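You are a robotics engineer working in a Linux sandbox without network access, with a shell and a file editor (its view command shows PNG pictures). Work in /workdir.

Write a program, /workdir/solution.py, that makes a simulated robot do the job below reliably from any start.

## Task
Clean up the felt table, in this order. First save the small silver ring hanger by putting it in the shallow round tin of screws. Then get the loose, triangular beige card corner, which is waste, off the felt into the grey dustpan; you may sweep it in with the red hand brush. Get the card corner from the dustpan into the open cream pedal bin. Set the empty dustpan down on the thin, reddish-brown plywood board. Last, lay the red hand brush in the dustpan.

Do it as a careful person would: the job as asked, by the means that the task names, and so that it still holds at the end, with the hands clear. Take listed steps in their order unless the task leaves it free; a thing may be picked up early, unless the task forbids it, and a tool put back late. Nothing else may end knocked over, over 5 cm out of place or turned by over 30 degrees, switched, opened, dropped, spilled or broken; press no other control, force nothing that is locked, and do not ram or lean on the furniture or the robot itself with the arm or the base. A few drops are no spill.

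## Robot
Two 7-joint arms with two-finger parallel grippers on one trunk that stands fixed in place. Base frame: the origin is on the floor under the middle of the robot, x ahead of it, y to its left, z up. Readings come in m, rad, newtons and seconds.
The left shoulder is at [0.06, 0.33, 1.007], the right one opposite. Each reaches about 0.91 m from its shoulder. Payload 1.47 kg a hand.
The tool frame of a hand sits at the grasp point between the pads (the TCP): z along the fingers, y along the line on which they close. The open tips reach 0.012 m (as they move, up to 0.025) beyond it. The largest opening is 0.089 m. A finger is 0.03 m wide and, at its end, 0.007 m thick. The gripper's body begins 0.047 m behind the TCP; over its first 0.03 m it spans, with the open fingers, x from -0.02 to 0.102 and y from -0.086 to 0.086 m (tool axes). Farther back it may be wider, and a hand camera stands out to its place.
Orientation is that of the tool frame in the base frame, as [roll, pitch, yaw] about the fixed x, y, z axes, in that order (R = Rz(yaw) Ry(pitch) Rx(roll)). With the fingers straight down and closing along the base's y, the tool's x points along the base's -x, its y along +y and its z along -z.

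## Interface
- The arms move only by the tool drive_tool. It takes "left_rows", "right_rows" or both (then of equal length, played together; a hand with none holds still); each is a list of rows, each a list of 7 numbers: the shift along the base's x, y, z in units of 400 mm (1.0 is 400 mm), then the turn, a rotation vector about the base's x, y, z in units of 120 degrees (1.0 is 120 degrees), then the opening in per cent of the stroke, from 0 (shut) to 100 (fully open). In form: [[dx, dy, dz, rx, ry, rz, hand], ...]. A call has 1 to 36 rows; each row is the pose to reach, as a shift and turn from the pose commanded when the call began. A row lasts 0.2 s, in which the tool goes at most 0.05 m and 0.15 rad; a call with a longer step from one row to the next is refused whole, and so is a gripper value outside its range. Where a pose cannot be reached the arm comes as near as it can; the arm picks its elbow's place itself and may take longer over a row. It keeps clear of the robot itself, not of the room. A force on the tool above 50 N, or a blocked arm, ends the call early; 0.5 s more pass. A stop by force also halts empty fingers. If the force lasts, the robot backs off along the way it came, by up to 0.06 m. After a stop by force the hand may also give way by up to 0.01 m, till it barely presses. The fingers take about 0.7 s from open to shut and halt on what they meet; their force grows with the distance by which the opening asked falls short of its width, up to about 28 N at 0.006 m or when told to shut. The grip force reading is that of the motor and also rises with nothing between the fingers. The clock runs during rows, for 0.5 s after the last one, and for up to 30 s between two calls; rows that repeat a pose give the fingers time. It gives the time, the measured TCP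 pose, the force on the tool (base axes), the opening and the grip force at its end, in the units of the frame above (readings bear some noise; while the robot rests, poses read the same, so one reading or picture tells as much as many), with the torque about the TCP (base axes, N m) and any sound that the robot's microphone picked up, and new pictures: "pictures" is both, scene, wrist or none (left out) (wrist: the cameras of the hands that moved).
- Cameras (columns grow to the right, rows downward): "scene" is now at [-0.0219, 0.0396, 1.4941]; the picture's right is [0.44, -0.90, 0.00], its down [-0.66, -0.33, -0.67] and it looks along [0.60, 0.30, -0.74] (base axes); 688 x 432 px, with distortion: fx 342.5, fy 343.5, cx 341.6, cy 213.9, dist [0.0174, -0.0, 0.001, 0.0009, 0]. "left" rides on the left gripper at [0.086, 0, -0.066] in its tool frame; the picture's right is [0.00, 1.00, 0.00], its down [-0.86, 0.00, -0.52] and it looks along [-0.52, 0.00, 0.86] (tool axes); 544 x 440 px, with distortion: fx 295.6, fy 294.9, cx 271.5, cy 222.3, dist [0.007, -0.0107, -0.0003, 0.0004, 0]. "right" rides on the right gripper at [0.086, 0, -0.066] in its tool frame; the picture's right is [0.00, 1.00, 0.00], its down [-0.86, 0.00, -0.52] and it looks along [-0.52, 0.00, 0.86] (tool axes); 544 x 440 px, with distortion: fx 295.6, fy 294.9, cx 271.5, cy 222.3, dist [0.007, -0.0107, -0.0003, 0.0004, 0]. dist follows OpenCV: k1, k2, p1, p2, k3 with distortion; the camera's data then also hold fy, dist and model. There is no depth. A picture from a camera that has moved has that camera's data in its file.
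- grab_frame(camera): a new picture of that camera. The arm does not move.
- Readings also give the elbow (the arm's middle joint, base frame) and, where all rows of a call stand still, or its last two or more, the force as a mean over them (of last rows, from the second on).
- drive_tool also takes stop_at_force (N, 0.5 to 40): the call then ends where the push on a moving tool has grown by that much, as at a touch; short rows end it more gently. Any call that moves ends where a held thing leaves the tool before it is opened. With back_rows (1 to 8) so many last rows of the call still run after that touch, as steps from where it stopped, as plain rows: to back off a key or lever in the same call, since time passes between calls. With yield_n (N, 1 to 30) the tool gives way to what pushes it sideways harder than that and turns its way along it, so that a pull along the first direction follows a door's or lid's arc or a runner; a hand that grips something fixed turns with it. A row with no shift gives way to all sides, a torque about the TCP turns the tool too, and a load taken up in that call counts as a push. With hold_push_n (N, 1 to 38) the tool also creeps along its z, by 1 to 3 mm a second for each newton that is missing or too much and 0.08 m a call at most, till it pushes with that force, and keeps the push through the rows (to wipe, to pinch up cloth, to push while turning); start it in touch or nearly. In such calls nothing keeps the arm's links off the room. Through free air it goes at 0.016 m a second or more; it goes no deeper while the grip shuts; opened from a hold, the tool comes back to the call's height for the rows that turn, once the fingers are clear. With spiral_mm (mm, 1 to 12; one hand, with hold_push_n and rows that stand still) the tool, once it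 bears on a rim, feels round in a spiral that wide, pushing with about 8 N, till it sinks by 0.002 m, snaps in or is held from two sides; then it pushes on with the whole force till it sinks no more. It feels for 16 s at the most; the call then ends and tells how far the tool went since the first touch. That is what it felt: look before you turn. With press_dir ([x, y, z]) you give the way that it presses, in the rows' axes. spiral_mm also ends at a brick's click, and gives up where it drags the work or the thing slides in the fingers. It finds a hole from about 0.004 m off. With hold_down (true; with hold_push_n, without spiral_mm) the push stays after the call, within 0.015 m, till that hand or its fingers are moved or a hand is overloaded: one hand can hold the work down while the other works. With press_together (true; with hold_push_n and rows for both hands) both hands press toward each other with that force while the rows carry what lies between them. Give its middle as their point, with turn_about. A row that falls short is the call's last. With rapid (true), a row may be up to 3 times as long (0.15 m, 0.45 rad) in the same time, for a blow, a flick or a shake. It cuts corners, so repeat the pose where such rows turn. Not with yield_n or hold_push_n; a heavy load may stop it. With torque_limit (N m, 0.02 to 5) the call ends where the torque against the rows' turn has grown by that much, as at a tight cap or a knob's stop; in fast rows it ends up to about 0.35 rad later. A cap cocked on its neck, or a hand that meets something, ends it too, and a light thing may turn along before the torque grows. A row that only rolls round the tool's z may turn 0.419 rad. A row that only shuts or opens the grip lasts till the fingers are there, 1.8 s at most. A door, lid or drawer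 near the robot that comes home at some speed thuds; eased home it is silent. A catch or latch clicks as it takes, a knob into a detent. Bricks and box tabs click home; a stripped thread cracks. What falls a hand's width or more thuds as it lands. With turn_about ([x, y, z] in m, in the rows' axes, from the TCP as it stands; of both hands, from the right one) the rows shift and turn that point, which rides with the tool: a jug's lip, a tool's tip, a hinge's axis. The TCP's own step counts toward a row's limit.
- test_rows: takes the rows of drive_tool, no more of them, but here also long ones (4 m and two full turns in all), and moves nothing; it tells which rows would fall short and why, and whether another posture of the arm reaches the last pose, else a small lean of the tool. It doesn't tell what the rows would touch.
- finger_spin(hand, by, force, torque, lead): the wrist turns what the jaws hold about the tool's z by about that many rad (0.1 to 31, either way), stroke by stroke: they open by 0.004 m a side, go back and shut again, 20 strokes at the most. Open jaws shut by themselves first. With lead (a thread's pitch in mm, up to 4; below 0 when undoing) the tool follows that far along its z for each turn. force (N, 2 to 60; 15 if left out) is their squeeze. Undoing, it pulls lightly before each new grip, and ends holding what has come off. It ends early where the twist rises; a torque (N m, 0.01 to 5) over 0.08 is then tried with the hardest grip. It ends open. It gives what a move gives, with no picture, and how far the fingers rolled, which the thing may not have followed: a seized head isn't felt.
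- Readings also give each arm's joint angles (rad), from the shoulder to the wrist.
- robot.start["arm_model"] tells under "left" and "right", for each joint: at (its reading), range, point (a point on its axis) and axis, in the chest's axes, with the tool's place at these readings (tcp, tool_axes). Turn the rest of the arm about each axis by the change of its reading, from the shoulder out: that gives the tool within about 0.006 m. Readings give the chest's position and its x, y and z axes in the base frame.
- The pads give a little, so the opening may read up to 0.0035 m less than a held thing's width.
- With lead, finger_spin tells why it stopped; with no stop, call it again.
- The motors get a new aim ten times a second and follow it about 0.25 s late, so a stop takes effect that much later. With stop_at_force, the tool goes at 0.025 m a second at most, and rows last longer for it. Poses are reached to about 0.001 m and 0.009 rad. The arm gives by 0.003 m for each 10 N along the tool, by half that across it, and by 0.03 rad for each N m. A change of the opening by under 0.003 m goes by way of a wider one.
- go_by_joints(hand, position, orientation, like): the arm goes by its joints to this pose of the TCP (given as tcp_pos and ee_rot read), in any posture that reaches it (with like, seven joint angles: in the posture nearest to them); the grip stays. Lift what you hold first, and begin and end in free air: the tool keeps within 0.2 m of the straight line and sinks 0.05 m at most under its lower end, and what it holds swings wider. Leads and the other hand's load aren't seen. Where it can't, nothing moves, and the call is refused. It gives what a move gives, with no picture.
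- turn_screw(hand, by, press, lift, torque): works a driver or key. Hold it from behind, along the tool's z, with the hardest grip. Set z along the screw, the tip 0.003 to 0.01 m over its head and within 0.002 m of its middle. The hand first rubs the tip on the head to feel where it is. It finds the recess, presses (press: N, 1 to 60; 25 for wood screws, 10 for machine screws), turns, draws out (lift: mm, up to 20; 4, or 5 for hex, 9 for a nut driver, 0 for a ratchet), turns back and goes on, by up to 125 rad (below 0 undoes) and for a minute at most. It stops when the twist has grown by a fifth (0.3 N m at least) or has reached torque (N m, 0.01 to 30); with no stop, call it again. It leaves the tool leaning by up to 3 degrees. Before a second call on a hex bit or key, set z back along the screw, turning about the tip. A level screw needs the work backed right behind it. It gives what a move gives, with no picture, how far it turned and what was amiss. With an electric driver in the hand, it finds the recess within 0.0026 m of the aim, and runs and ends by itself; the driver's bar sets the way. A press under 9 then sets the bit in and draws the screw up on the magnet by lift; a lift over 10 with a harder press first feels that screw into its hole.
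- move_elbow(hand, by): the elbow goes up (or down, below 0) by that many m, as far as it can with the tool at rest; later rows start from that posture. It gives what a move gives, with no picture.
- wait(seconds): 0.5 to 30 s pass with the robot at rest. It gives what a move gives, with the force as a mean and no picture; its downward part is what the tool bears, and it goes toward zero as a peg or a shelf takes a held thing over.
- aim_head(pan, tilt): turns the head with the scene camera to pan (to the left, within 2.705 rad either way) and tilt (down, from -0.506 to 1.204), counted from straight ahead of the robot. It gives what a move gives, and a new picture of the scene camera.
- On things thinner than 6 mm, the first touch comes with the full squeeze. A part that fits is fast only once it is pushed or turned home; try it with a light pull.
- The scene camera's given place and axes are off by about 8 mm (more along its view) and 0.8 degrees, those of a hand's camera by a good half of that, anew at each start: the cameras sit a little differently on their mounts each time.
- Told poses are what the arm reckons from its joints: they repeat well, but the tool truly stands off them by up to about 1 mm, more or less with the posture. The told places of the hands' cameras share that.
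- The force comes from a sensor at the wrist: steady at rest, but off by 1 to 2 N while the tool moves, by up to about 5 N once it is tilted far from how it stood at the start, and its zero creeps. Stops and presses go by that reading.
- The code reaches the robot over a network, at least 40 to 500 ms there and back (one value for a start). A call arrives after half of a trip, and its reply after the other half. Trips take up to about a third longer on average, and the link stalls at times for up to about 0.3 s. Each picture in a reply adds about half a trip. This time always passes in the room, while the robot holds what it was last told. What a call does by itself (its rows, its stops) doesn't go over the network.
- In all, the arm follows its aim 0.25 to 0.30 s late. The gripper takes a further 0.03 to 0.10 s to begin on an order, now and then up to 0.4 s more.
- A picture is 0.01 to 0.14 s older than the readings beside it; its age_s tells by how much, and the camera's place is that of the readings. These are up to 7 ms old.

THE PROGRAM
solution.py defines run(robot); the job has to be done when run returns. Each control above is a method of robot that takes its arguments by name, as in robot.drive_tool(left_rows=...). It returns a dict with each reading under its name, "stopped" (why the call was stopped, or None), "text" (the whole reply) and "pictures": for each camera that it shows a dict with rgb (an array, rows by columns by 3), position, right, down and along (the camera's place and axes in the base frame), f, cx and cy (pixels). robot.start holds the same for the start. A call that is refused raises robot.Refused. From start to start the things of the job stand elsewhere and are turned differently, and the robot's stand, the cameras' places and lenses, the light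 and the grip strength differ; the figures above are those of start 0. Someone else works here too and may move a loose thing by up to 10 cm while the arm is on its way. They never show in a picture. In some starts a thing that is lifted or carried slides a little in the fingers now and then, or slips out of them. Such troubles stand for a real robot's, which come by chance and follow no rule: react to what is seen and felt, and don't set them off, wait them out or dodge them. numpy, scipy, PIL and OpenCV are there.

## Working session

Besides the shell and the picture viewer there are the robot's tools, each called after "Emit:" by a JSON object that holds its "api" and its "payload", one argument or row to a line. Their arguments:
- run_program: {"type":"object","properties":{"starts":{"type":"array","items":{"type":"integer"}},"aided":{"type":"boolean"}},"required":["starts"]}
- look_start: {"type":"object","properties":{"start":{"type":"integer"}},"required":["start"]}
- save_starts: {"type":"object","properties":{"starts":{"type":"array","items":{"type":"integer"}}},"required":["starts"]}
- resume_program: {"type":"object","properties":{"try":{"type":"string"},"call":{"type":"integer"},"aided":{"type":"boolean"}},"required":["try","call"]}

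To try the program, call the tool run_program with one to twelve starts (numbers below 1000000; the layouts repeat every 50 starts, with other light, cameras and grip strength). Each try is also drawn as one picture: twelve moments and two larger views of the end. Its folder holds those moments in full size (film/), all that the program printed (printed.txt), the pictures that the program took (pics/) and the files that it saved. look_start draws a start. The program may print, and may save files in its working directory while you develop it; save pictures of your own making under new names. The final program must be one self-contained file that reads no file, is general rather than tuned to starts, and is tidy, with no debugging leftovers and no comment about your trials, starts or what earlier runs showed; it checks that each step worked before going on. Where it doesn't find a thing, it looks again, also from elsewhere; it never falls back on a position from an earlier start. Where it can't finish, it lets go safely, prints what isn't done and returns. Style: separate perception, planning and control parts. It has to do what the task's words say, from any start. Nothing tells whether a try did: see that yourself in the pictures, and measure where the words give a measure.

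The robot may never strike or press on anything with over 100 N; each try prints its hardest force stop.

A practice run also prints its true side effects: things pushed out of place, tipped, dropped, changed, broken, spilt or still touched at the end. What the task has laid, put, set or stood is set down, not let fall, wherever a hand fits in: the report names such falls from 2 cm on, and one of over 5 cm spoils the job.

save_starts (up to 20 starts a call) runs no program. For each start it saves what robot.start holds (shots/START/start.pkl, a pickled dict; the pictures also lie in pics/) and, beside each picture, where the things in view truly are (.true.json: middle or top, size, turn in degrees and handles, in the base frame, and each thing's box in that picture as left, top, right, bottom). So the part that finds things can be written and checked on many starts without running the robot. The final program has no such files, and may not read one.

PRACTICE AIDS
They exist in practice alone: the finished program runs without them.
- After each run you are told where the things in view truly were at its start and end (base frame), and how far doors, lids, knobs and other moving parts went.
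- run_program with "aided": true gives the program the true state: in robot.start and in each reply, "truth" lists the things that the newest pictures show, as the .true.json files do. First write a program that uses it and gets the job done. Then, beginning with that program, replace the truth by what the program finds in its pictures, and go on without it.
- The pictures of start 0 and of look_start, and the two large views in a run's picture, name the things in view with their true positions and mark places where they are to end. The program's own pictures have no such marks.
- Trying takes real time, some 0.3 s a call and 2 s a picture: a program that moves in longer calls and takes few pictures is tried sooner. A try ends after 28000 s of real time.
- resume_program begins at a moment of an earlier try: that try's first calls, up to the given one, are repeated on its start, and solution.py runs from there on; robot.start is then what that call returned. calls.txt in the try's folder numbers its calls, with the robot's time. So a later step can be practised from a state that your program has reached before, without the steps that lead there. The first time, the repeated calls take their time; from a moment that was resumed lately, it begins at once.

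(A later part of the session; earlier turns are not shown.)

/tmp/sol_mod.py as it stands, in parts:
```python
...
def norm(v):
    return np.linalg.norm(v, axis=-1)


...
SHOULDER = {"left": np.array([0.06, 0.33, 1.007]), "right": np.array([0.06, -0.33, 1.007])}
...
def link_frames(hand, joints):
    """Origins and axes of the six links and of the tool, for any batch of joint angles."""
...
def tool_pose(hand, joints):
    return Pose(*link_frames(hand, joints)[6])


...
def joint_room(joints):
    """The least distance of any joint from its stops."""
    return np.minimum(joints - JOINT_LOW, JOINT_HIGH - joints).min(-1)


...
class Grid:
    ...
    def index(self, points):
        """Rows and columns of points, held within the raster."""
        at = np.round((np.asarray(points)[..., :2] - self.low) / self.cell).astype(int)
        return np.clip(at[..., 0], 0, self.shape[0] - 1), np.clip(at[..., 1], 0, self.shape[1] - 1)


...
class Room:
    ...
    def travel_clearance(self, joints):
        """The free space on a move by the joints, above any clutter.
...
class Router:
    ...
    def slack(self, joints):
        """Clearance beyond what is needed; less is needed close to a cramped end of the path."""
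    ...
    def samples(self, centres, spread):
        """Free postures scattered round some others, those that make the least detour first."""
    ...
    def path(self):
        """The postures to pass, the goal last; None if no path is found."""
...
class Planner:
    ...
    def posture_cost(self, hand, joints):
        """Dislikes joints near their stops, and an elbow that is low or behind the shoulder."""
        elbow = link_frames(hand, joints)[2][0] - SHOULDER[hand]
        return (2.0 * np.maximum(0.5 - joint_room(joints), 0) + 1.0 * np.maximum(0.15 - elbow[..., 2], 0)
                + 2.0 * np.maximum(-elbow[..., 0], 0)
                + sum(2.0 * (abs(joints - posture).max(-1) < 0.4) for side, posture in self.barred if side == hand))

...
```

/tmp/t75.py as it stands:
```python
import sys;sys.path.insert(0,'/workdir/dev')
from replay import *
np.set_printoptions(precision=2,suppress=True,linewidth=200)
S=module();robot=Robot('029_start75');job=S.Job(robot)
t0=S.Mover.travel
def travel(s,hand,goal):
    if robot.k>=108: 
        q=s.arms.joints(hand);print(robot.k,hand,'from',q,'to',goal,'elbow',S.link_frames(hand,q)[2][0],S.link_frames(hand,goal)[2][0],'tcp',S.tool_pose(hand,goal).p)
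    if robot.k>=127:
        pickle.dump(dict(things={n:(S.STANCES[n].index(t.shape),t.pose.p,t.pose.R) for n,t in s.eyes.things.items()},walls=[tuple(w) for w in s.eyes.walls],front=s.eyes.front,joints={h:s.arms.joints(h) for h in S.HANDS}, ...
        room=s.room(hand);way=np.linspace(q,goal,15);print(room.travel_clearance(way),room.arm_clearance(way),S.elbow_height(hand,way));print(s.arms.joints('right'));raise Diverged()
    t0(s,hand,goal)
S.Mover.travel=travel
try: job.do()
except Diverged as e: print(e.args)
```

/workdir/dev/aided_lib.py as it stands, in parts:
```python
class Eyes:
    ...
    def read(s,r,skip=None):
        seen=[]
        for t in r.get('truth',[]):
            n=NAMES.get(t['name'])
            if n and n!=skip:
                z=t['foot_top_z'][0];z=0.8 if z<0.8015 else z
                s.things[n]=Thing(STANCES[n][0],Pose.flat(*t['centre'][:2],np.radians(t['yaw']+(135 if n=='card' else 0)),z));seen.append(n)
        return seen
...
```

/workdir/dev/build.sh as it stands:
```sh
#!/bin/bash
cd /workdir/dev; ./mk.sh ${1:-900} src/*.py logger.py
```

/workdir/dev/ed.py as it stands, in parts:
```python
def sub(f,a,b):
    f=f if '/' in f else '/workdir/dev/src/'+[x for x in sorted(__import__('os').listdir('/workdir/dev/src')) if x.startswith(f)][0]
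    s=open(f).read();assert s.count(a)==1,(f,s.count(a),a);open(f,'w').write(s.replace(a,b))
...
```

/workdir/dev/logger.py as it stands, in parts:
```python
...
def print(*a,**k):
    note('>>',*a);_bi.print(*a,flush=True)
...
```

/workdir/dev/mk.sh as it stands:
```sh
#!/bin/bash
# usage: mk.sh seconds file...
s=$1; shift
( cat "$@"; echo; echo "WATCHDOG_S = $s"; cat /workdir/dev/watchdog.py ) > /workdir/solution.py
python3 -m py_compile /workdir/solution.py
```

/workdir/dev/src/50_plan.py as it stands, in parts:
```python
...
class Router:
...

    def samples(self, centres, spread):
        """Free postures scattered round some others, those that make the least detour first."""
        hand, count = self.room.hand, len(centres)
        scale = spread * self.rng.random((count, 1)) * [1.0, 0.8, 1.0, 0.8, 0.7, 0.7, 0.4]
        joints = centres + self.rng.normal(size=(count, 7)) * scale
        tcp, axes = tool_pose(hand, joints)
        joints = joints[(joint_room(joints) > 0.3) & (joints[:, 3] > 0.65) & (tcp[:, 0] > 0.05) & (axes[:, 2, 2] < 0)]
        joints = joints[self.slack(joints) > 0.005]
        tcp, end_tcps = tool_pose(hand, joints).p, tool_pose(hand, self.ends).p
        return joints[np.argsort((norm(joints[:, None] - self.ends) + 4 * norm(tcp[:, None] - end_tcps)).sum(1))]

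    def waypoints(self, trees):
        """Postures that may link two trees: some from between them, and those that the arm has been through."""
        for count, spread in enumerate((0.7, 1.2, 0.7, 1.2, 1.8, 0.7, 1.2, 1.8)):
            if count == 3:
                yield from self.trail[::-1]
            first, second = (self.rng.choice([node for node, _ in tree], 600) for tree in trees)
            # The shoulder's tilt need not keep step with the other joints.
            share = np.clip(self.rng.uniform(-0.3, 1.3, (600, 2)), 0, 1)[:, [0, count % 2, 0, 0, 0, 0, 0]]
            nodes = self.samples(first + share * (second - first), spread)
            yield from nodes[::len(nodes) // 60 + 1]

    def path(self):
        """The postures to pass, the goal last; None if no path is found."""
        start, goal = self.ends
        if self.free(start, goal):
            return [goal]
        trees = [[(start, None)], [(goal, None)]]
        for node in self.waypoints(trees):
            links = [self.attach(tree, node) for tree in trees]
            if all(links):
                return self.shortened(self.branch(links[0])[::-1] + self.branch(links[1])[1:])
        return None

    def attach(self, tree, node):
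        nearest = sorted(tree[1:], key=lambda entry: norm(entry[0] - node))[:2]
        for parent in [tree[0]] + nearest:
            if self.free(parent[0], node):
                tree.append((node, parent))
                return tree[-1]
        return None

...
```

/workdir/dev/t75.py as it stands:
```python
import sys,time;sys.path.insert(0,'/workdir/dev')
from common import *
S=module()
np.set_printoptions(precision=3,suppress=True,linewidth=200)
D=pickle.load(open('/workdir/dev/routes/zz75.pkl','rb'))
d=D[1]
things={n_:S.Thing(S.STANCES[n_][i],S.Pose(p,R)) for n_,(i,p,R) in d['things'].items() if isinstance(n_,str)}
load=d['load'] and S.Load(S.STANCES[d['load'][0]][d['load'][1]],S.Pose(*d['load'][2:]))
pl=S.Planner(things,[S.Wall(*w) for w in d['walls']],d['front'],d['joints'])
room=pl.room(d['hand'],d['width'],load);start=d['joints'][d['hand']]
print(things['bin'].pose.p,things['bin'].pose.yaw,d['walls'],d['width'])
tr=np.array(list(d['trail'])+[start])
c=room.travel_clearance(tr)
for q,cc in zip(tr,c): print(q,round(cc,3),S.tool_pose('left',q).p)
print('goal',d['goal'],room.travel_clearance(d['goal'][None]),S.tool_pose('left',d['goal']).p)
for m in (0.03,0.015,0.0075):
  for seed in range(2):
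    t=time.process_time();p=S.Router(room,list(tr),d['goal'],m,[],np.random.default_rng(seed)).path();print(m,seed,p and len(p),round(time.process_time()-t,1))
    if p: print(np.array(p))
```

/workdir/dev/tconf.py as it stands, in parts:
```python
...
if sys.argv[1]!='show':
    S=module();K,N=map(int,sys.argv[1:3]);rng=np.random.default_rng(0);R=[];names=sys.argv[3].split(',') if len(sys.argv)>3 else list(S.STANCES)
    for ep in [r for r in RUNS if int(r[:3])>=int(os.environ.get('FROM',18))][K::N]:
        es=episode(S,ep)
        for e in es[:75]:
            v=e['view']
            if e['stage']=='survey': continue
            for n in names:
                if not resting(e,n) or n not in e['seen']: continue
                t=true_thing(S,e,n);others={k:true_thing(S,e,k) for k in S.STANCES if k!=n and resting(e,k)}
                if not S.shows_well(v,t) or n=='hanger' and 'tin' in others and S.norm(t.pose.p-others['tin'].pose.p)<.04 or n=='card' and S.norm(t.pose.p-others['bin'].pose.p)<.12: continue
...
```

```bash
cd /workdir; cat >> dev/t75.py <<'E'
E
python3 - <<'E'
s=open('/workdir/dev/t75.py').read()
s=s[:s.index("for m in")].replace("for q,cc in zip(tr,c): print(q,round(cc,3),S.tool_pose('left',q).p)\n","")
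s+='''
for q2 in (-0.3,0,0.3,0.6,0.9):
  print('q2',q2,'rows c=q1+q3, cols q1',np.arange(-2.5,2.6,0.5))
  for c in np.arange(-1.5,2.6,0.25):
    q=np.array([[q1,q2,c-q1,1.4,0,1.9,0] for q1 in np.arange(-2.5,2.6,0.5)])
    print('%5.2f'%c,(1000*room.travel_clearance(q)).round().astype(int))
'''
open('/workdir/dev/t75b.py','w').write(s)
E
OMP_NUM_THREADS=1 timeout 300 python3 dev/t75b.py
```

```text
[0.283 0.533 0.8  ] 1.609308988537882 [(array([ 0.   ,  0.992, -0.13 ]), np.float64(0.6350062967217612))] 0.0608
goal [ 0.27   1.307 -1.817  1.179  1.687  1.919  1.519] [0.046] [0.683 0.541 0.977]
q2 -0.3 rows c=q1+q3, cols q1 [-2.5 -2.  -1.5 -1.  -0.5  0.   0.5  1.   1.5  2.   2.5]
-1.50 [ -30  -30  -16    8  -22  -70 -107 -129 -136 -132 -116]
-1.25 [ -25   -1  -19  -32   -9  -40  -80 -104 -114 -107  -92]
-1.00 [-37   7  19  10  -2  -8 -23 -57 -66 -80 -83]
-0.75 [-41  -4  30  32   0 -35 -64 -70 -74 -80 -75]
-0.50 [-42  -4  21  41  35  -8 -58 -62 -79 -76 -77]
-0.25 [-35  -7  20  34  36  18 -25 -64 -62 -76 -64]
 0.00 [-17   1  19  33  32  16 -24 -71 -72 -76 -56]
 0.25 [  4  17  28  34  33  16 -18 -72 -62 -72 -50]
 0.50 [ 11  32  43  43  35  20 -14 -57 -73 -71 -45]
 0.75 [ 11  32  59  59  46  24  -4 -51 -79 -66 -41]
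 1.00 [ 11  10 -28 -30 -23  18   3 -38 -80 -55 -40]
 1.25 [ -48  -95 -114 -105  -99  -73  -40  -26  -66  -43  -39]
 1.50 [ -91 -143 -107 -107  -54  -47  -98  -77  -44  -31  -41]
 1.75 [ -56  -64  -59  -39  -70  -64 -105 -148 -122  -57  -38]
 2.00 [  -9    2  -43  -97  -76  -49  -65  -91 -122 -140 -108]
 2.25 [ -74  -45  -91  -47   -9   30   16  -15  -39  -71 -132]
 2.50 [-88 -86 -42   3  35  77  68  42  11 -24 -45]
q2 0 rows c=q1+q3, cols q1 [-2.5 -2.  -1.5 -1.  -0.5  0.   0.5  1.   1.5  2.   2.5]
-1.50 [-70 -70 -70 -70 -70 -70 -70 -70 -70 -70 -70]
-1.25 [-79 -79 -79 -79 -79 -79 -79 -79 -79 -79 -79]
-1.00 [-59 -59 -59 -59 -59 -59 -59 -59 -59 -59 -59]
-0.75 [-60 -60 -60 -60 -60 -60 -60 -60 -60 -60 -60]
-0.50 [-66 -66 -66 -66 -66 -66 -66 -66 -66 -66 -66]
-0.25 [-65 -65 -65 -65 -65 -65 -65 -65 -65 -65 -65]
 0.00 [-58 -58 -58 -58 -58 -58 -58 -58 -58 -58 -58]
 0.25 [-57 -57 -57 -57 -57 -57 -57 -57 -57 -57 -57]
 0.50 [-45 -45 -45 -45 -45 -45 -45 -45 -45 -45 -45]
 0.75 [-24 -24 -24 -24 -24 -24 -24 -24 -24 -24 -24]
 1.00 [-2 -2 -2 -2 -2 -2 -2 -2 -2 -2 -2]
 1.25 [-70 -70 -70 -70 -70 -70 -70 -70 -70 -70 -70]
 1.50 [-64 -64 -64 -64 -64 -64 -64 -64 -64 -64 -64]
 1.75 [-51 -51 -51 -51 -51 -51 -51 -51 -51 -51 -51]
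 2.00 [-87 -87 -87 -87 -87 -87 -87 -87 -87 -87 -87]
 2.25 [-74 -74 -74 -74 -74 -74 -74 -74 -74 -74 -74]
 2.50 [-24 -24 -24 -24 -24 -24 -24 -24 -24 -24 -24]
q2 0.3 rows c=q1+q3, cols q1 [-2.5 -2.  -1.5 -1.  -0.5  0.   0.5  1.   1.5  2.   2.5]
-1.50 [-115 -132 -136 -129 -108  -72  -34  -31  -18    0   -8]
-1.25 [ -89 -107 -114 -104  -85  -71  -39    0  -13  -34  -14]
-1.00 [-32 -72 -75 -76 -78 -73 -52  -4  24  12  -1]
-0.75 [-73 -71 -71 -77 -68 -72 -48 -15  23  41   8]
-0.50 [-60 -71 -68 -79 -79 -68 -53 -14  14  38  44]
-0.25 [-39 -77 -75 -78 -58 -48 -41 -15  13  31  38]
 0.00 [-37 -76 -58 -72 -44 -29 -21  -4  14  30  34]
 0.25 [-33 -66 -74 -65 -39 -12   0  13  25  33  34]
 0.50 [-26 -70 -77 -60 -37  -5  21  34  42  44  38]
 0.75 [-13 -65 -71 -55 -36  -4  31  55  62  61  51]
 1.00 [ -8 -49 -70 -47 -35  -3  32  23 -19 -33 -23]
 1.25 [ -30  -39  -66  -39  -34  -24  -36  -84 -113 -113 -105]
 1.50 [ -99  -61  -47  -35  -54  -86 -100 -135 -109 -107  -74]
 1.75 [-110 -154 -103  -39  -34  -23  -52  -66  -63  -42  -66]
 2.00 [ -76  -90 -132 -135  -94  -48  -14    0  -28  -82  -74]
 2.25 [   7  -23  -44  -88 -148 -129  -81  -44  -84  -58  -20]
 2.50 [   7    2    0  -32  -61 -108 -100  -80  -58   -3   23]
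q2 0.6 rows c=q1+q3, cols q1 [-2.5 -2.  -1.5 -1.  -0.5  0.   0.5  1.   1.5  2.   2.5]
-1.50 [-156 -202 -210 -191 -135  -78    7  -34  -33   22   63]
-1.25 [-137 -185 -190 -166 -110  -62   -2   56  -17  -22    4]
-1.00 [ -92 -144 -146 -116  -61  -27  -17   57   65  -10  -29]
-0.75 [-23 -81 -80 -78 -38  -9  -7  19  68  68  -2]
-0.50 [-15 -70 -69 -79 -37   9  20  36  75  65  68]
-0.25 [-44 -74 -70 -80 -36  15  37  62  80  68  75]
 0.00 [-26 -73 -65 -80 -36   5  56  75  80  75  65]
 0.25 [ 17 -73 -81 -80 -35   0  41  80  80  80  56]
 0.50 [ 25 -55 -69 -79 -35   4  35  67  80  40  45]
 0.75 [ 25 -51 -65 -79 -36  17  44  44   8 -51 -15]
 1.00 [  14  -31  -63  -79  -36   20   67   22  -62 -134  -96]
 1.25 [ -96  -11  -65  -86  -37   20    5  -58 -117 -122  -90]
 1.50 [-128  -34  -75  -88  -38  -75  -99 -127 -141 -120 -118]
 1.75 [ -58  -57  -72  -81  -41  -77 -129 -136 -105  -53  -67]
 2.00 [ 10   1 -54 -75 -48  18 -68 -49 -37 -96 -50]
 2.25 [ 25   1 -33 -77 -76 -32 -31   8 -52 -76 -37]
 2.50 [ 25   1 -11 -72 -68 -88 -75 -18 -99 -83  -8]
q2 0.9 rows c=q1+q3, cols q1 [-2.5 -2.  -1.5 -1.  -0.5  0.   0.5  1.   1.5  2.   2.5]
-1.50 [-198 -232 -232 -221 -170  -85   20  -35 -145  -85   -8]
-1.25 [-188 -226 -214 -190 -142  -73  -17   -4  -77 -154  -39]
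-1.00 [-153 -199 -177 -138  -88  -29  -15   20  -35 -145  -85]
-0.75 [ -95 -151 -123 -113 -113  -26    3   33   -4  -77 -154]
-0.50 [ -20  -90  -76  -76 -125  -76   28   67   20  -35 -145]
-0.25 [  -4  -46  -76  -71 -113 -113  -16   80   42   -4  -77]
 0.00 [ -35  -72  -73  -69  -76 -125  -76   52   80   20  -35]
 0.25 [ -77  -60  -74  -68  -58 -113 -113  -16   71    6  -14]
 0.50 [-145  -47  -75  -67  -66  -76 -125  -76   46  -74  -42]
 0.75 [-154  -77  -73  -67  -56  -16 -113 -113  -16 -106  -93]
 1.00 [ -85 -145  -67  -66  -68   20  -76 -125  -76 -109  -90]
 1.25 [ -73 -154  -77  -66  -54   21  -16 -113 -113 -119 -122]
 1.50 [ -24  -85 -145  -65  -53  -14   -8  -76 -125 -124  -84]
 1.75 [   0  -39 -154  -77  -52  -87 -101 -119 -113 -113  -80]
 2.00 [  28   -8  -85 -145  -52  -39 -110 -134 -102 -125  -76]
 2.25 [  28    5  -42 -154  -77   -4  -87  -84  -18 -113 -113]
 2.50 [  28    5  -20  -85 -145  -52  -61    0  -46  -81 -125]
```

```bash
cd /workdir; cat runs/029_start75/printed.txt | cut -c1-200 | tail -30; ls runs | grep -E "start25|start75"; tail -40 runs/029_start75/log.txt | cut -c1-260
```

```text
Trying again: no free way for the arm.
Trying again: no free way for the arm.
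Trying again: no free way for the arm.
Trying again: no free way for the arm.
Trying again: no free way for the arm.
Trying again: no free way for the arm.
Trying again: no free way for the arm.
Trying again: no free way for the arm.
Trying again: no free way for the arm.
Trying again: no free way for the arm.
Trying again: no free way for the arm.
Trying again: no free way for the arm.
Trying again: no free way for the arm.
Trying again: no free way for the arm.
Trying again: no free way for the arm.
Trying again: no free way for the arm.
Trying again: no free way for the arm.
Stopping: no free way for the arm, and too much has gone wrong.
Not done: lay the brush in the dustpan.
023_start25
029_start75
  route None 0.03 [0.041 0.062] 3.3s
  route None 0.015 [0.041 0.062] 3.1s
  route None 0.0075 [0.041 0.062] 3.2s
>> Trying again: no free way for the arm.
  transfer left c2.4 g0.3 x0.03 lean 41 roll 30 1.9s
===== take brush None
140  405.0 drive l p[0.578 0.279 0.954] w0.0716 g0 F[-0.4  0.3  0.1] 
  route None 0.03 [0.041 0.058] 3.8s
  route None 0.015 [0.041 0.058] 3.8s
  route None 0.0075 [0.041 0.058] 4.1s
>> Trying again: no free way for the arm.
  transfer left c2.4 g0.3 x0.04 lean 30 roll 30 2.1s
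===== take brush None
141  419.7 drive l p[0.578 0.279 0.954] w0.0716 g0 F[-0.5  0.5  0. ] 
  route None 0.03 [0.041 0.062] 3.5s
  route None 0.015 [0.041 0.062] 3.8s
  route None 0.0075 [0.041 0.062] 3.8s
>> Trying again: no free way for the arm.
  transfer left c2.3 g0.3 x0.07 lean 37 roll 22 1.7s
===== take brush None
142  434.0 drive l p[0.578 0.279 0.954] w0.0688 g0 F[-0.4  0.3 -0.1] 
  route None 0.03 [0.041 0.079] 3.9s
  route None 0.015 [0.041 0.079] 4.4s
  route None 0.0075 [0.041 0.079] 4.3s
>> Trying again: no free way for the arm.
  transfer left c2.5 g0.3 x0.04 lean 19 roll 12 2.4s
===== take brush None
143  450.5 drive l p[0.578 0.279 0.954] w0.0648 g0 F[-0.3  0.3  0. ] 
  route None 0.03 [0.041 0.046] 3.7s
  route None 0.015 [0.041 0.046] 3.9s
  route None 0.0075 [0.041 0.046] 4.0s
>> Trying again: no free way for the arm.
  transfer left c2.6 g0.3 x0.04 lean 19 roll -12 2.3s
===== take brush None
144  465.4 drive l p[0.578 0.279 0.954] w0.0648 g0 F[-0.5  0.4  0.2] 
  route None 0.03 [0.041 0.038] 3.6s
  route None 0.015 [0.041 0.038] 3.5s
  route None 0.0075 [0.041 0.038] 3.4s
>> Stopping: no free way for the arm, and too much has gone wrong.
>> Not done: lay the brush in the dustpan.
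```

```bash
cd /workdir; for r in $(ls -d runs/*_start25); do echo $r; cut -c1-200 $r/printed.txt | tail -8; grep -iE "plan|transfer" $r/log.txt | cut -c1-260 | tail -8; done; cat dev/logger.py
```

```text
runs/023_start25
Trying again: no free way for the arm.
Trying again: no free way for the arm.
Trying again: no free way for the arm.
The table is cleaned up.
  transfer left c1.6 g0.0 x0.01 lean 0 roll 0 0.4s
  transfer left c1.7 g0.0 x0.01 lean 0 roll 0 0.4s
  transfer left c2.2 g0.0 x0.01 lean 0 roll 0 0.6s
  transfer left c2.4 g0.0 x0.01 lean 0 roll 0 0.8s
  transfer right c1.1 g0.0 x-0.00 lean 15 roll 0 1.3s
  transfer left c0.8 g0.0 x-0.00 lean 15 roll 0 2.5s
  transfer left c0.3 g0.0 x0.03 lean 0 roll 0 0.1s
  transfer left c1.1 g0.3 x0.04 lean 15 roll 0 0.4s

import pickle as _pk, builtins as _bi, time as _time
NAMES={'picture hanger':'hanger','screw tin':'tin','card corner':'card','dustpan':'dustpan','pedal bin':'bin','plywood backing board':'board','hand brush':'brush'}
np.set_printoptions(precision=3,suppress=True,linewidth=220)
_call=Arms.call;LAST={};PICS=[];CTX={};_LOG=[]
def note(*a):
    if not _LOG: _LOG.append(open('log.txt','w'))
    _bi.print(*a,file=_LOG[0],flush=True)
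def print(*a,**k):
    note('>>',*a);_bi.print(*a,flush=True)
def dump(control,a,r):
    r=r and {k:({c:{x:y for x,y in p.items() if x!='rgb'} for c,p in (v or {}).items()} if k=='pictures' else v) for k,v in r.items()}
    with open('replies.pkl','ab') as f: _pk.dump((control,a,r),f)
def keep(arms,r):
    for c,p in (r.get('pictures') or {}).items():
        H=arms;load=H.load
        PICS.append(dict(camera=c,position=np.array(p['position']),along=np.array(p['along']),n=CTX.get('n',0),stage=CTX.get('stage'),truth=r.get('truth'),
            readings={k:v for k,v in arms.readings.items() if k.startswith(('left_','right_'))},
            load=(H.hand,load.shape.name,load.pose.p,load.pose.R) if load else None))
        _pk.dump(PICS,open('pics.pkl','wb'))
def call(self,control,**a):
    if not PICS: keep(self,self.robot.start);dump('start',{},self.robot.start)
    CTX['n']=CTX.get('n',0)+1
    try: r=_call(self,control,**a)
    except self.robot.Refused as e: note('REFUSED',control,e,a.get('like'));dump(control,a,None);raise
    keep(self,r);dump(control,a,r)
    h=a.get('hand') or ('left' if 'left_rows' in a else 'right' if 'right_rows' in a else None);o='%3d %6.1f %s '%(CTX['n'],r.get('time',0),control[:5])
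    if h: o+='%s p%s w%.4f g%.0f F%s '%(h[0],self.pose(h).p,self.width(h),r[h+'_gripper_force'],np.array(r[h+'_wrist_force']))
    if 'camera' in a: o+=a['camera']
    if 'like' in a and abs(self.joints(h)-a['like']).max()>.15: o+='dq%s '%(self.joints(h)-a['like']).round(2)
    if r.get('stopped'): o+='STOP '+r['stopped'][:110]
    snd=[l for l in r.get('text','').split('\n') if 'heard' in l.lower() or 'thud' in l.lower()]
    if snd: o+=' SOUND %s'%snd
    for t in r.get('truth') or []:
        n=NAMES.get(t['name'])
        if n:
            v=(*t['centre'],t['yaw'],t['tilt'])
            if n in LAST and (norm(np.array(v[:3])-LAST[n][:3])>0.002 or abs(v[3]-LAST[n][3])>1.5 or abs(v[4]-LAST[n][4])>1.5):
                o+=' [%s %s'%(n,v)
                if h: o+=' rel%s'%self.pose(h).local(v[:3])
                o+=']';LAST[n]=v
            LAST.setdefault(n,v)
    note(o);return r
Arms.call=call

def _wrap(cls,fn,pre=None,post=None):
    f=getattr(cls,fn)
    def g(s,*a,**k):
        if pre: pre(s,*a,**k)
        t=_time.time();r=f(s,*a,**k)
        if post: post(s,r,_time.time()-t,*a,**k)
        return r
    setattr(cls,fn,g)
def _stage(*a): CTX['stage']=a if len(a)>1 else a[0];note('=====',*a)
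def _err(th):
    n=th.shape.name
    if n not in LAST: return '%s(%.3f %.3f %.0f)'%(n,*th.pose.p[:2],np.degrees(th.pose.yaw))
    v=LAST[n];sym={'board':180,'tin':1e-6}.get(n,360);k=STANCES[n].index(th.shape)
    return '%s%s %.0f/%.0f'%(n,'*'*k,1000*norm(th.pose.p[:2]-v[:2]),(np.degrees(th.pose.yaw)-v[3]-(135 if n=='card' else 0)+sym/2)%sym-sym/2)
def _plan(p): return p and '%s c%.1f g%.1f x%.2f lean %.0f roll %.0f'%(p.hand,p.cost,p.goal.cost,p.grasp.pose.p[0],np.degrees(np.arccos(-p.grasp.pose.R[2,2])),np.degrees(np.arcsin(p.grasp.pose.R[2,1])))
CTX['stage']='survey'
_wrap(Job,'survey',None,lambda s,r,t:note('survey',[_err(x) for x in s.eyes.things.values()],s.eyes.walls,s.eyes.front))
_wrap(Job,'search',lambda s,n:_stage('look',n,None))
_wrap(Job,'stand_back',lambda s:_stage('end',None,None))
_wrap(Job,'stow',lambda s,n:note('stowed',n))
_wrap(Handler,'take',lambda s,p:_stage('take',p.shape.name,None))
_wrap(Handler,'put',lambda s,g,t,target=None:_stage('put',s.arms.load.shape.name,target))
_wrap(Planner,'transfer',None,lambda s,r,t,*a:note('  transfer',_plan(r),'%.1fs'%t))
_wrap(Planner,'relay',None,lambda s,r,t,*a:print('relay',a[0].shape.name,'direct %.1f'%a[3],_plan(r),'%.0fs'%t))
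_wrap(Planner,'vantage',None,lambda s,r,t,*a:note('  vantage',a[0],a[1],r and r[0],'%.1fs'%t))
_wrap(Router,'path',None,lambda s,r,t:(r is None or len(r)>1) and note('  route',r and len(r),s.margin,s.end_clearance,'%.1fs'%t))
_wrap(Eyes,'find',None,lambda s,r,t,n,v:note('  find',_err(s.things[n]) if r else n+' NO'))
_wrap(Eyes,'review',lambda s,*a,**k:CTX.update(d=set(s.doubted)),lambda s,r,t,*a,**k:set(s.doubted)-CTX['d'] and note('  DOUBT',set(s.doubted)-CTX['d']))
_hit=hanger_in_tin;_cib=card_in_bin
def hanger_in_tin(v,t): r=_hit(v,t);note('  in tin %.2f'%r);return r
def card_in_bin(v,t): r=_cib(v,t);note('  in bin %.0f'%(r*1e6));return r
```

```bash
cd /workdir; python3 - <<'E'
s=open('/workdir/dev/t75b.py').read()
s=s[:s.index("for q2 in")]
s+='''
rng=np.random.default_rng(0)
N=6000
q=np.zeros((N,7));q[:,2]=rng.uniform(-3,3,N);q[:,3]=rng.uniform(0.5,2.6,N);q[:,4]=rng.normal(size=N)*0.7;q[:,5]=rng.uniform(0.8,2.8,N);q[:,6]=rng.uniform(-2.7,2.7,N)
c=room.travel_clearance(q);tp=S.tool_pose('left',q)
for lo in np.arange(-3,3,0.25):
    m=(q[:,2]>=lo)&(q[:,2]<lo+.25);i=np.where(m)[0][c[m].argmax()]
    print('%.2f'%lo,(c[m]>0.005).mean().round(2),c[i].round(3),q[i],tp.p[i],tp.R[i,2,2].round(2))
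'''
open('/workdir/dev/t75c.py','w').write(s)
E
OMP_NUM_THREADS=1 timeout 300 python3 dev/t75c.py; grep -n "brush" runs/029_start75/log.txt | head -8 | cut -c1-220;  grep -n "brush" runs/023_start25/log.txt | head -8 | cut -c1-220
```

```text
[0.283 0.533 0.8  ] 1.609308988537882 [(array([ 0.   ,  0.992, -0.13 ]), np.float64(0.6350062967217612))] 0.0608
goal [ 0.27   1.307 -1.817  1.179  1.687  1.919  1.519] [0.046] [0.683 0.541 0.977]
-3.00 0.94 0.032 [ 0.     0.    -2.999  1.967  0.673  2.136  2.139] [-0.176  0.521  1.086] -0.4
-2.75 0.93 0.029 [ 0.     0.    -2.748  0.849 -0.916  1.924  1.346] [-0.343  0.276  1.457] -0.66
-2.50 0.82 0.022 [ 0.     0.    -2.498  2.135  0.975  2.181 -1.186] [-0.012  0.638  1.108] -0.08
-2.25 0.67 0.015 [ 0.     0.    -2.25   0.922 -0.049  1.437  2.155] [-0.267  0.717  1.448] -0.71
-2.00 0.07 0.007 [ 0.     0.    -1.998  1.084 -0.285  2.123 -1.012] [-0.159  0.641  1.286] -0.97
-1.75 0.0 -0.006 [ 0.     0.    -1.749  0.695  0.095  1.473 -1.547] [0.001 0.785 1.537] -0.56
-1.50 0.0 -0.018 [ 0.     0.    -1.491  1.153  1.178  1.875 -0.415] [0.328 0.683 1.419] -0.46
-1.25 0.0 -0.025 [ 0.     0.    -1.246  0.584 -0.219  2.256  1.458] [0.112 0.648 1.419] -0.94
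-1.00 0.0 -0.02 [ 0.     0.    -0.752  0.976  0.206  1.845 -0.703] [0.417 0.592 1.35 ] -0.93
-0.75 0.0 -0.017 [ 0.     0.    -0.654  0.952 -0.153  2.197  2.6  ] [0.322 0.578 1.317] -0.99
-0.50 0.0 -0.023 [ 0.     0.    -0.476  0.687  0.734  2.72   1.383] [0.276 0.313 1.384] -0.9
-0.25 0.0 -0.029 [ 0.     0.    -0.249  0.624 -0.466  1.01  -1.797] [0.454 0.508 1.694] -0.01
0.00 0.0 -0.049 [ 0.     0.     0.001  0.563 -0.972  1.722 -2.081] [0.372 0.541 1.586] -0.42
0.25 0.0 -0.045 [0.    0.    0.5   1.25  0.488 1.758 0.938] [0.399 0.008 1.275] -0.88
0.50 0.0 -0.024 [ 0.     0.     0.75   2.18  -1.323  1.385 -2.466] [0.536 0.189 1.053] -0.3
0.75 0.0 -0.002 [ 0.     0.     1.     1.964  0.384  2.582 -0.063] [0.092 0.145 1.138] -0.13
1.00 0.36 0.02 [0.    0.    1.249 1.031 0.847 0.996 1.218] [ 0.11  -0.215  1.55 ] -0.2
1.25 0.27 0.032 [ 0.     0.     1.396  2.515 -1.682  1.722  0.128] [0.373 0.018 1.054] 0.19
1.50 0.05 0.032 [ 0.     0.     1.575  2.571 -1.455  2.375  1.428] [0.284 0.116 1.145] 0.56
1.75 0.0 0.006 [ 0.     0.     1.902  0.553 -1.244  1.174 -0.13 ] [ 0.138 -0.022  1.74 ] 0.17
2.00 0.0 -0.008 [ 0.     0.     2.159  0.601 -2.202  1.657  1.608] [0.179 0.142 1.755] 0.26
2.25 0.11 0.034 [0.    0.    2.436 2.265 1.69  1.272 1.59 ] [-0.453  0.171  1.067] -0.1
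2.50 0.53 0.034 [ 0.     0.     2.515  2.047 -0.949  1.254  0.784] [-0.219 -0.084  1.034] -0.63
2.75 0.85 0.034 [0.    0.    2.75  1.834 0.788 1.496 1.398] [-0.421  0.316  1.097] -0.7
20:  find brush 6/1
22:survey ['bin 2/1', 'dustpan 2/0', 'board 2/-1', 'card 2/0', 'tin 3/-0', 'brush 6/1', 'hanger 1/-3'] [Wall(normal=array([ 0.   ,  0.992, -0.13 ]), offset=np.float64(0.6399641061903353))] (array([1., 0., 0.]), np.float6
188:===== take brush None
195:===== take brush None
202:===== take brush None
209:===== take brush None
216:===== take brush None
223:===== take brush None
11:  find brush 6/1
13:survey ['bin 1/1', 'dustpan 1/0', 'board 2/-1', 'card 2/0', 'tin 4/-0', 'brush 6/1', 'hanger 2/0'] [Wall(normal=array([ 0.   ,  0.992, -0.13 ]), offset=np.float64(0.6399641061903353))] (array([1., 0., 0.]), np.float64
217:===== take brush None
223:  find brush 4/1
226:  find brush 2/0
229:142  282.3 drive l p[0.684 0.542 0.976] w0.0360 g24 F[-0.2  0.2 -2.1]  [brush (0.71, 0.518, 0.953, 137.0, 1) rel[ 0.028 -0.     0.032]]
230:===== put brush dustpan
231:143  283.7 go_by l p[0.693 0.424 0.971] w0.0360 g25 F[-0.5 -0.3 -1.9]  [brush (0.719, 0.4, 0.947, 138.0, 2) rel[ 0.029 -0.     0.032]]
```

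```bash
cd /workdir; cat > /tmp/e1.py <<'E'
import sys;sys.path.insert(0,'/workdir/dev')
from ed import *
between('50','    def samples(self, centres, spread):','    def path(self):','''    def samples(self, centres, spread):
        """Free postures scattered round some others, those that make the least detour first."""
        hand, count = self.room.hand, len(centres)
        scale = spread * self.rng.random((count, 1)) * [1.0, 0.8, 1.0, 0.8, 0.7, 0.7, 0.4]
        joints = centres + self.rng.normal(size=(count, 7)) * scale
        tcp, axes = tool_pose(hand, joints)
        joints = joints[(joint_room(joints) > 0.3) & (joints[:, 3] > 0.65) & (tcp[:, 0] > 0.05) & (axes[:, 2, 2] < 0)]
        joints = joints[self.slack(joints) > 0.005]
        tcp, end_tcps = tool_pose(hand, joints).p, tool_pose(hand, self.ends).p
        return joints[np.argsort((norm(joints[:, None] - self.ends) + 4 * norm(tcp[:, None] - end_tcps)).sum(1))]

    def gates(self, centres):
        """Postures with the upper arm upright: there the shoulder can swing round, to tilt the other way."""
        upright = centres * [0, 0, 0, 1, 1, 1, 1]
        upright[:, 2] = self.rng.uniform(-2, 2, len(centres))
        for gate in self.samples(upright, np.array([0, 0, 0, 1.2, 1.2, 1.2, 0]))[:5]:
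            swung = gate + np.outer(np.arange(-2.4, 2.5, 0.6), [1, 0, -1, 0, 0, 0, 0])
            yield from swung[joint_room(swung) > 0.3]

    def waypoints(self, trees):
        """Postures that may link two trees: some from between them, and those that the arm has been through."""
        for count, spread in enumerate((0.7, 1.2, 0.7, 1.2, 1.8, 0.7, 1.2, 1.8)):
            first, second = (self.rng.choice([node for node, _ in tree], 600) for tree in trees)
            # The shoulder's tilt need not keep step with the other joints.
            share = np.clip(self.rng.uniform(-0.3, 1.3, (600, 2)), 0, 1)[:, [0, count % 2, 0, 0, 0, 0, 0]]
            between = first + share * (second - first)
            nodes = self.samples(between, spread)
            yield from nodes[::len(nodes) // 60 + 1]
            if count == 2:
                yield from self.trail[::-1]
            if count >= 2 and self.ends[:, 1].prod() < 0:
                yield from self.gates(between)

''')
sub('50','''        for parent in [tree[0]] + nearest:
''','''        for parent in [tree[0]] + nearest + tree[3:][-1:]:
''')
E
cat dev/ed.py; python3 /tmp/e1.py; dev/build.sh 1200; OMP_NUM_THREADS=1 timeout 300 python3 dev/t75.py | sed -n '35,100p'
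```

```text
def sub(f,a,b):
    f=f if '/' in f else '/workdir/dev/src/'+[x for x in sorted(__import__('os').listdir('/workdir/dev/src')) if x.startswith(f)][0]
    s=open(f).read();assert s.count(a)==1,(f,s.count(a),a);open(f,'w').write(s.replace(a,b))
def between(f,a,b,new):
    "replace from the start of a up to (not including) b; b None: to the end"
    f=f if '/' in f else '/workdir/dev/src/'+[x for x in sorted(__import__('os').listdir('/workdir/dev/src')) if x.startswith(f)][0]
    s=open(f).read();assert s.count(a)==1,(f,s.count(a),a);i=s.index(a);j=len(s) if b is None else s.index(b,i+1);open(f,'w').write(s[:i]+new+s[j:])
0.03 0 None 4.5
0.03 1 None 4.8
0.015 0 3 4.2
[[ 0.     0.     1.249  1.231 -0.274  2.353  1.115]
 [ 0.6    0.     0.649  1.231 -0.274  2.353  1.115]
 [ 0.27   1.307 -1.817  1.179  1.687  1.919  1.519]]
0.015 1 4 3.9
[[-0.798 -0.372  1.002  1.085  0.916  1.887 -0.393]
 [ 0.     0.     1.446  0.66  -0.119  1.434 -0.136]
 [ 0.6    0.     0.846  0.66  -0.119  1.434 -0.136]
 [ 0.27   1.307 -1.817  1.179  1.687  1.919  1.519]]
0.0075 0 3 5.0
[[ 0.     0.     1.251  0.965  0.195  2.694 -2.282]
 [ 0.34   0.231  0.381  1.332  0.069  2.384 -2.443]
 [ 0.27   1.307 -1.817  1.179  1.687  1.919  1.519]]
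0.0075 1 3 3.1
[[ 0.     0.     1.278  1.4   -0.614  2.239 -2.175]
 [ 0.6    0.     0.678  1.4   -0.614  2.239 -2.175]
 [ 0.27   1.307 -1.817  1.179  1.687  1.919  1.519]]
```

```bash
cd /workdir; cat > /tmp/e2.py <<'E'
import sys;sys.path.insert(0,'/workdir/dev')
from ed import *
between('50','    def posture_cost(self, hand, joints):','    def room(self, hand, opening','''    def posture_cost(self, hand, joints):
        """Dislikes joints near their stops, an elbow that is low or behind the shoulder, and past failures."""
        elbow = link_frames(hand, joints)[2][0] - SHOULDER[hand]
        cost = (2.0 * np.maximum(0.5 - joint_room(joints), 0) + 1.0 * np.maximum(0.15 - elbow[..., 2], 0)
                + 2.0 * np.maximum(-elbow[..., 0], 0))
        for side, posture in self.barred:
            if side == hand:
                same_flip = (joints[..., 1] * posture[1] > 0) & (self.joints[hand][1] * posture[1] < 0)
                cost = cost + 2.0 * (abs(joints - posture).max(-1) < 0.4) + 0.5 * same_flip
        return cost

''')
E
python3 /tmp/e2.py; dev/build.sh 1200; OMP_NUM_THREADS=1 timeout 550 python3 dev/troute.py 2
```

```text
023_start25 1 l None [0.01  0.071] direct 2.0 ['None 4.6s', 'None 4.8s']
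023_start25 2 l None [0.01  0.071] direct 4.9 ['None 4.5s', 'None 5.1s']
023_start25 3 l None [0.01  0.071] direct 1.8 ['None 3.9s', 'None 4.2s']
023_start25 4 l None [0.01  0.071] direct 5.1 ['None 5.3s', 'None 5.1s']
zz75 0 l None [0.041 0.046] direct 3.4 ['None 4.7s', 'None 4.3s']
zz75 1 l None [0.041 0.046] direct 3.4 ['None 4.4s', 'None 4.7s']
problems 88 fails 12 mean length 2.43 mean time 1.04
```

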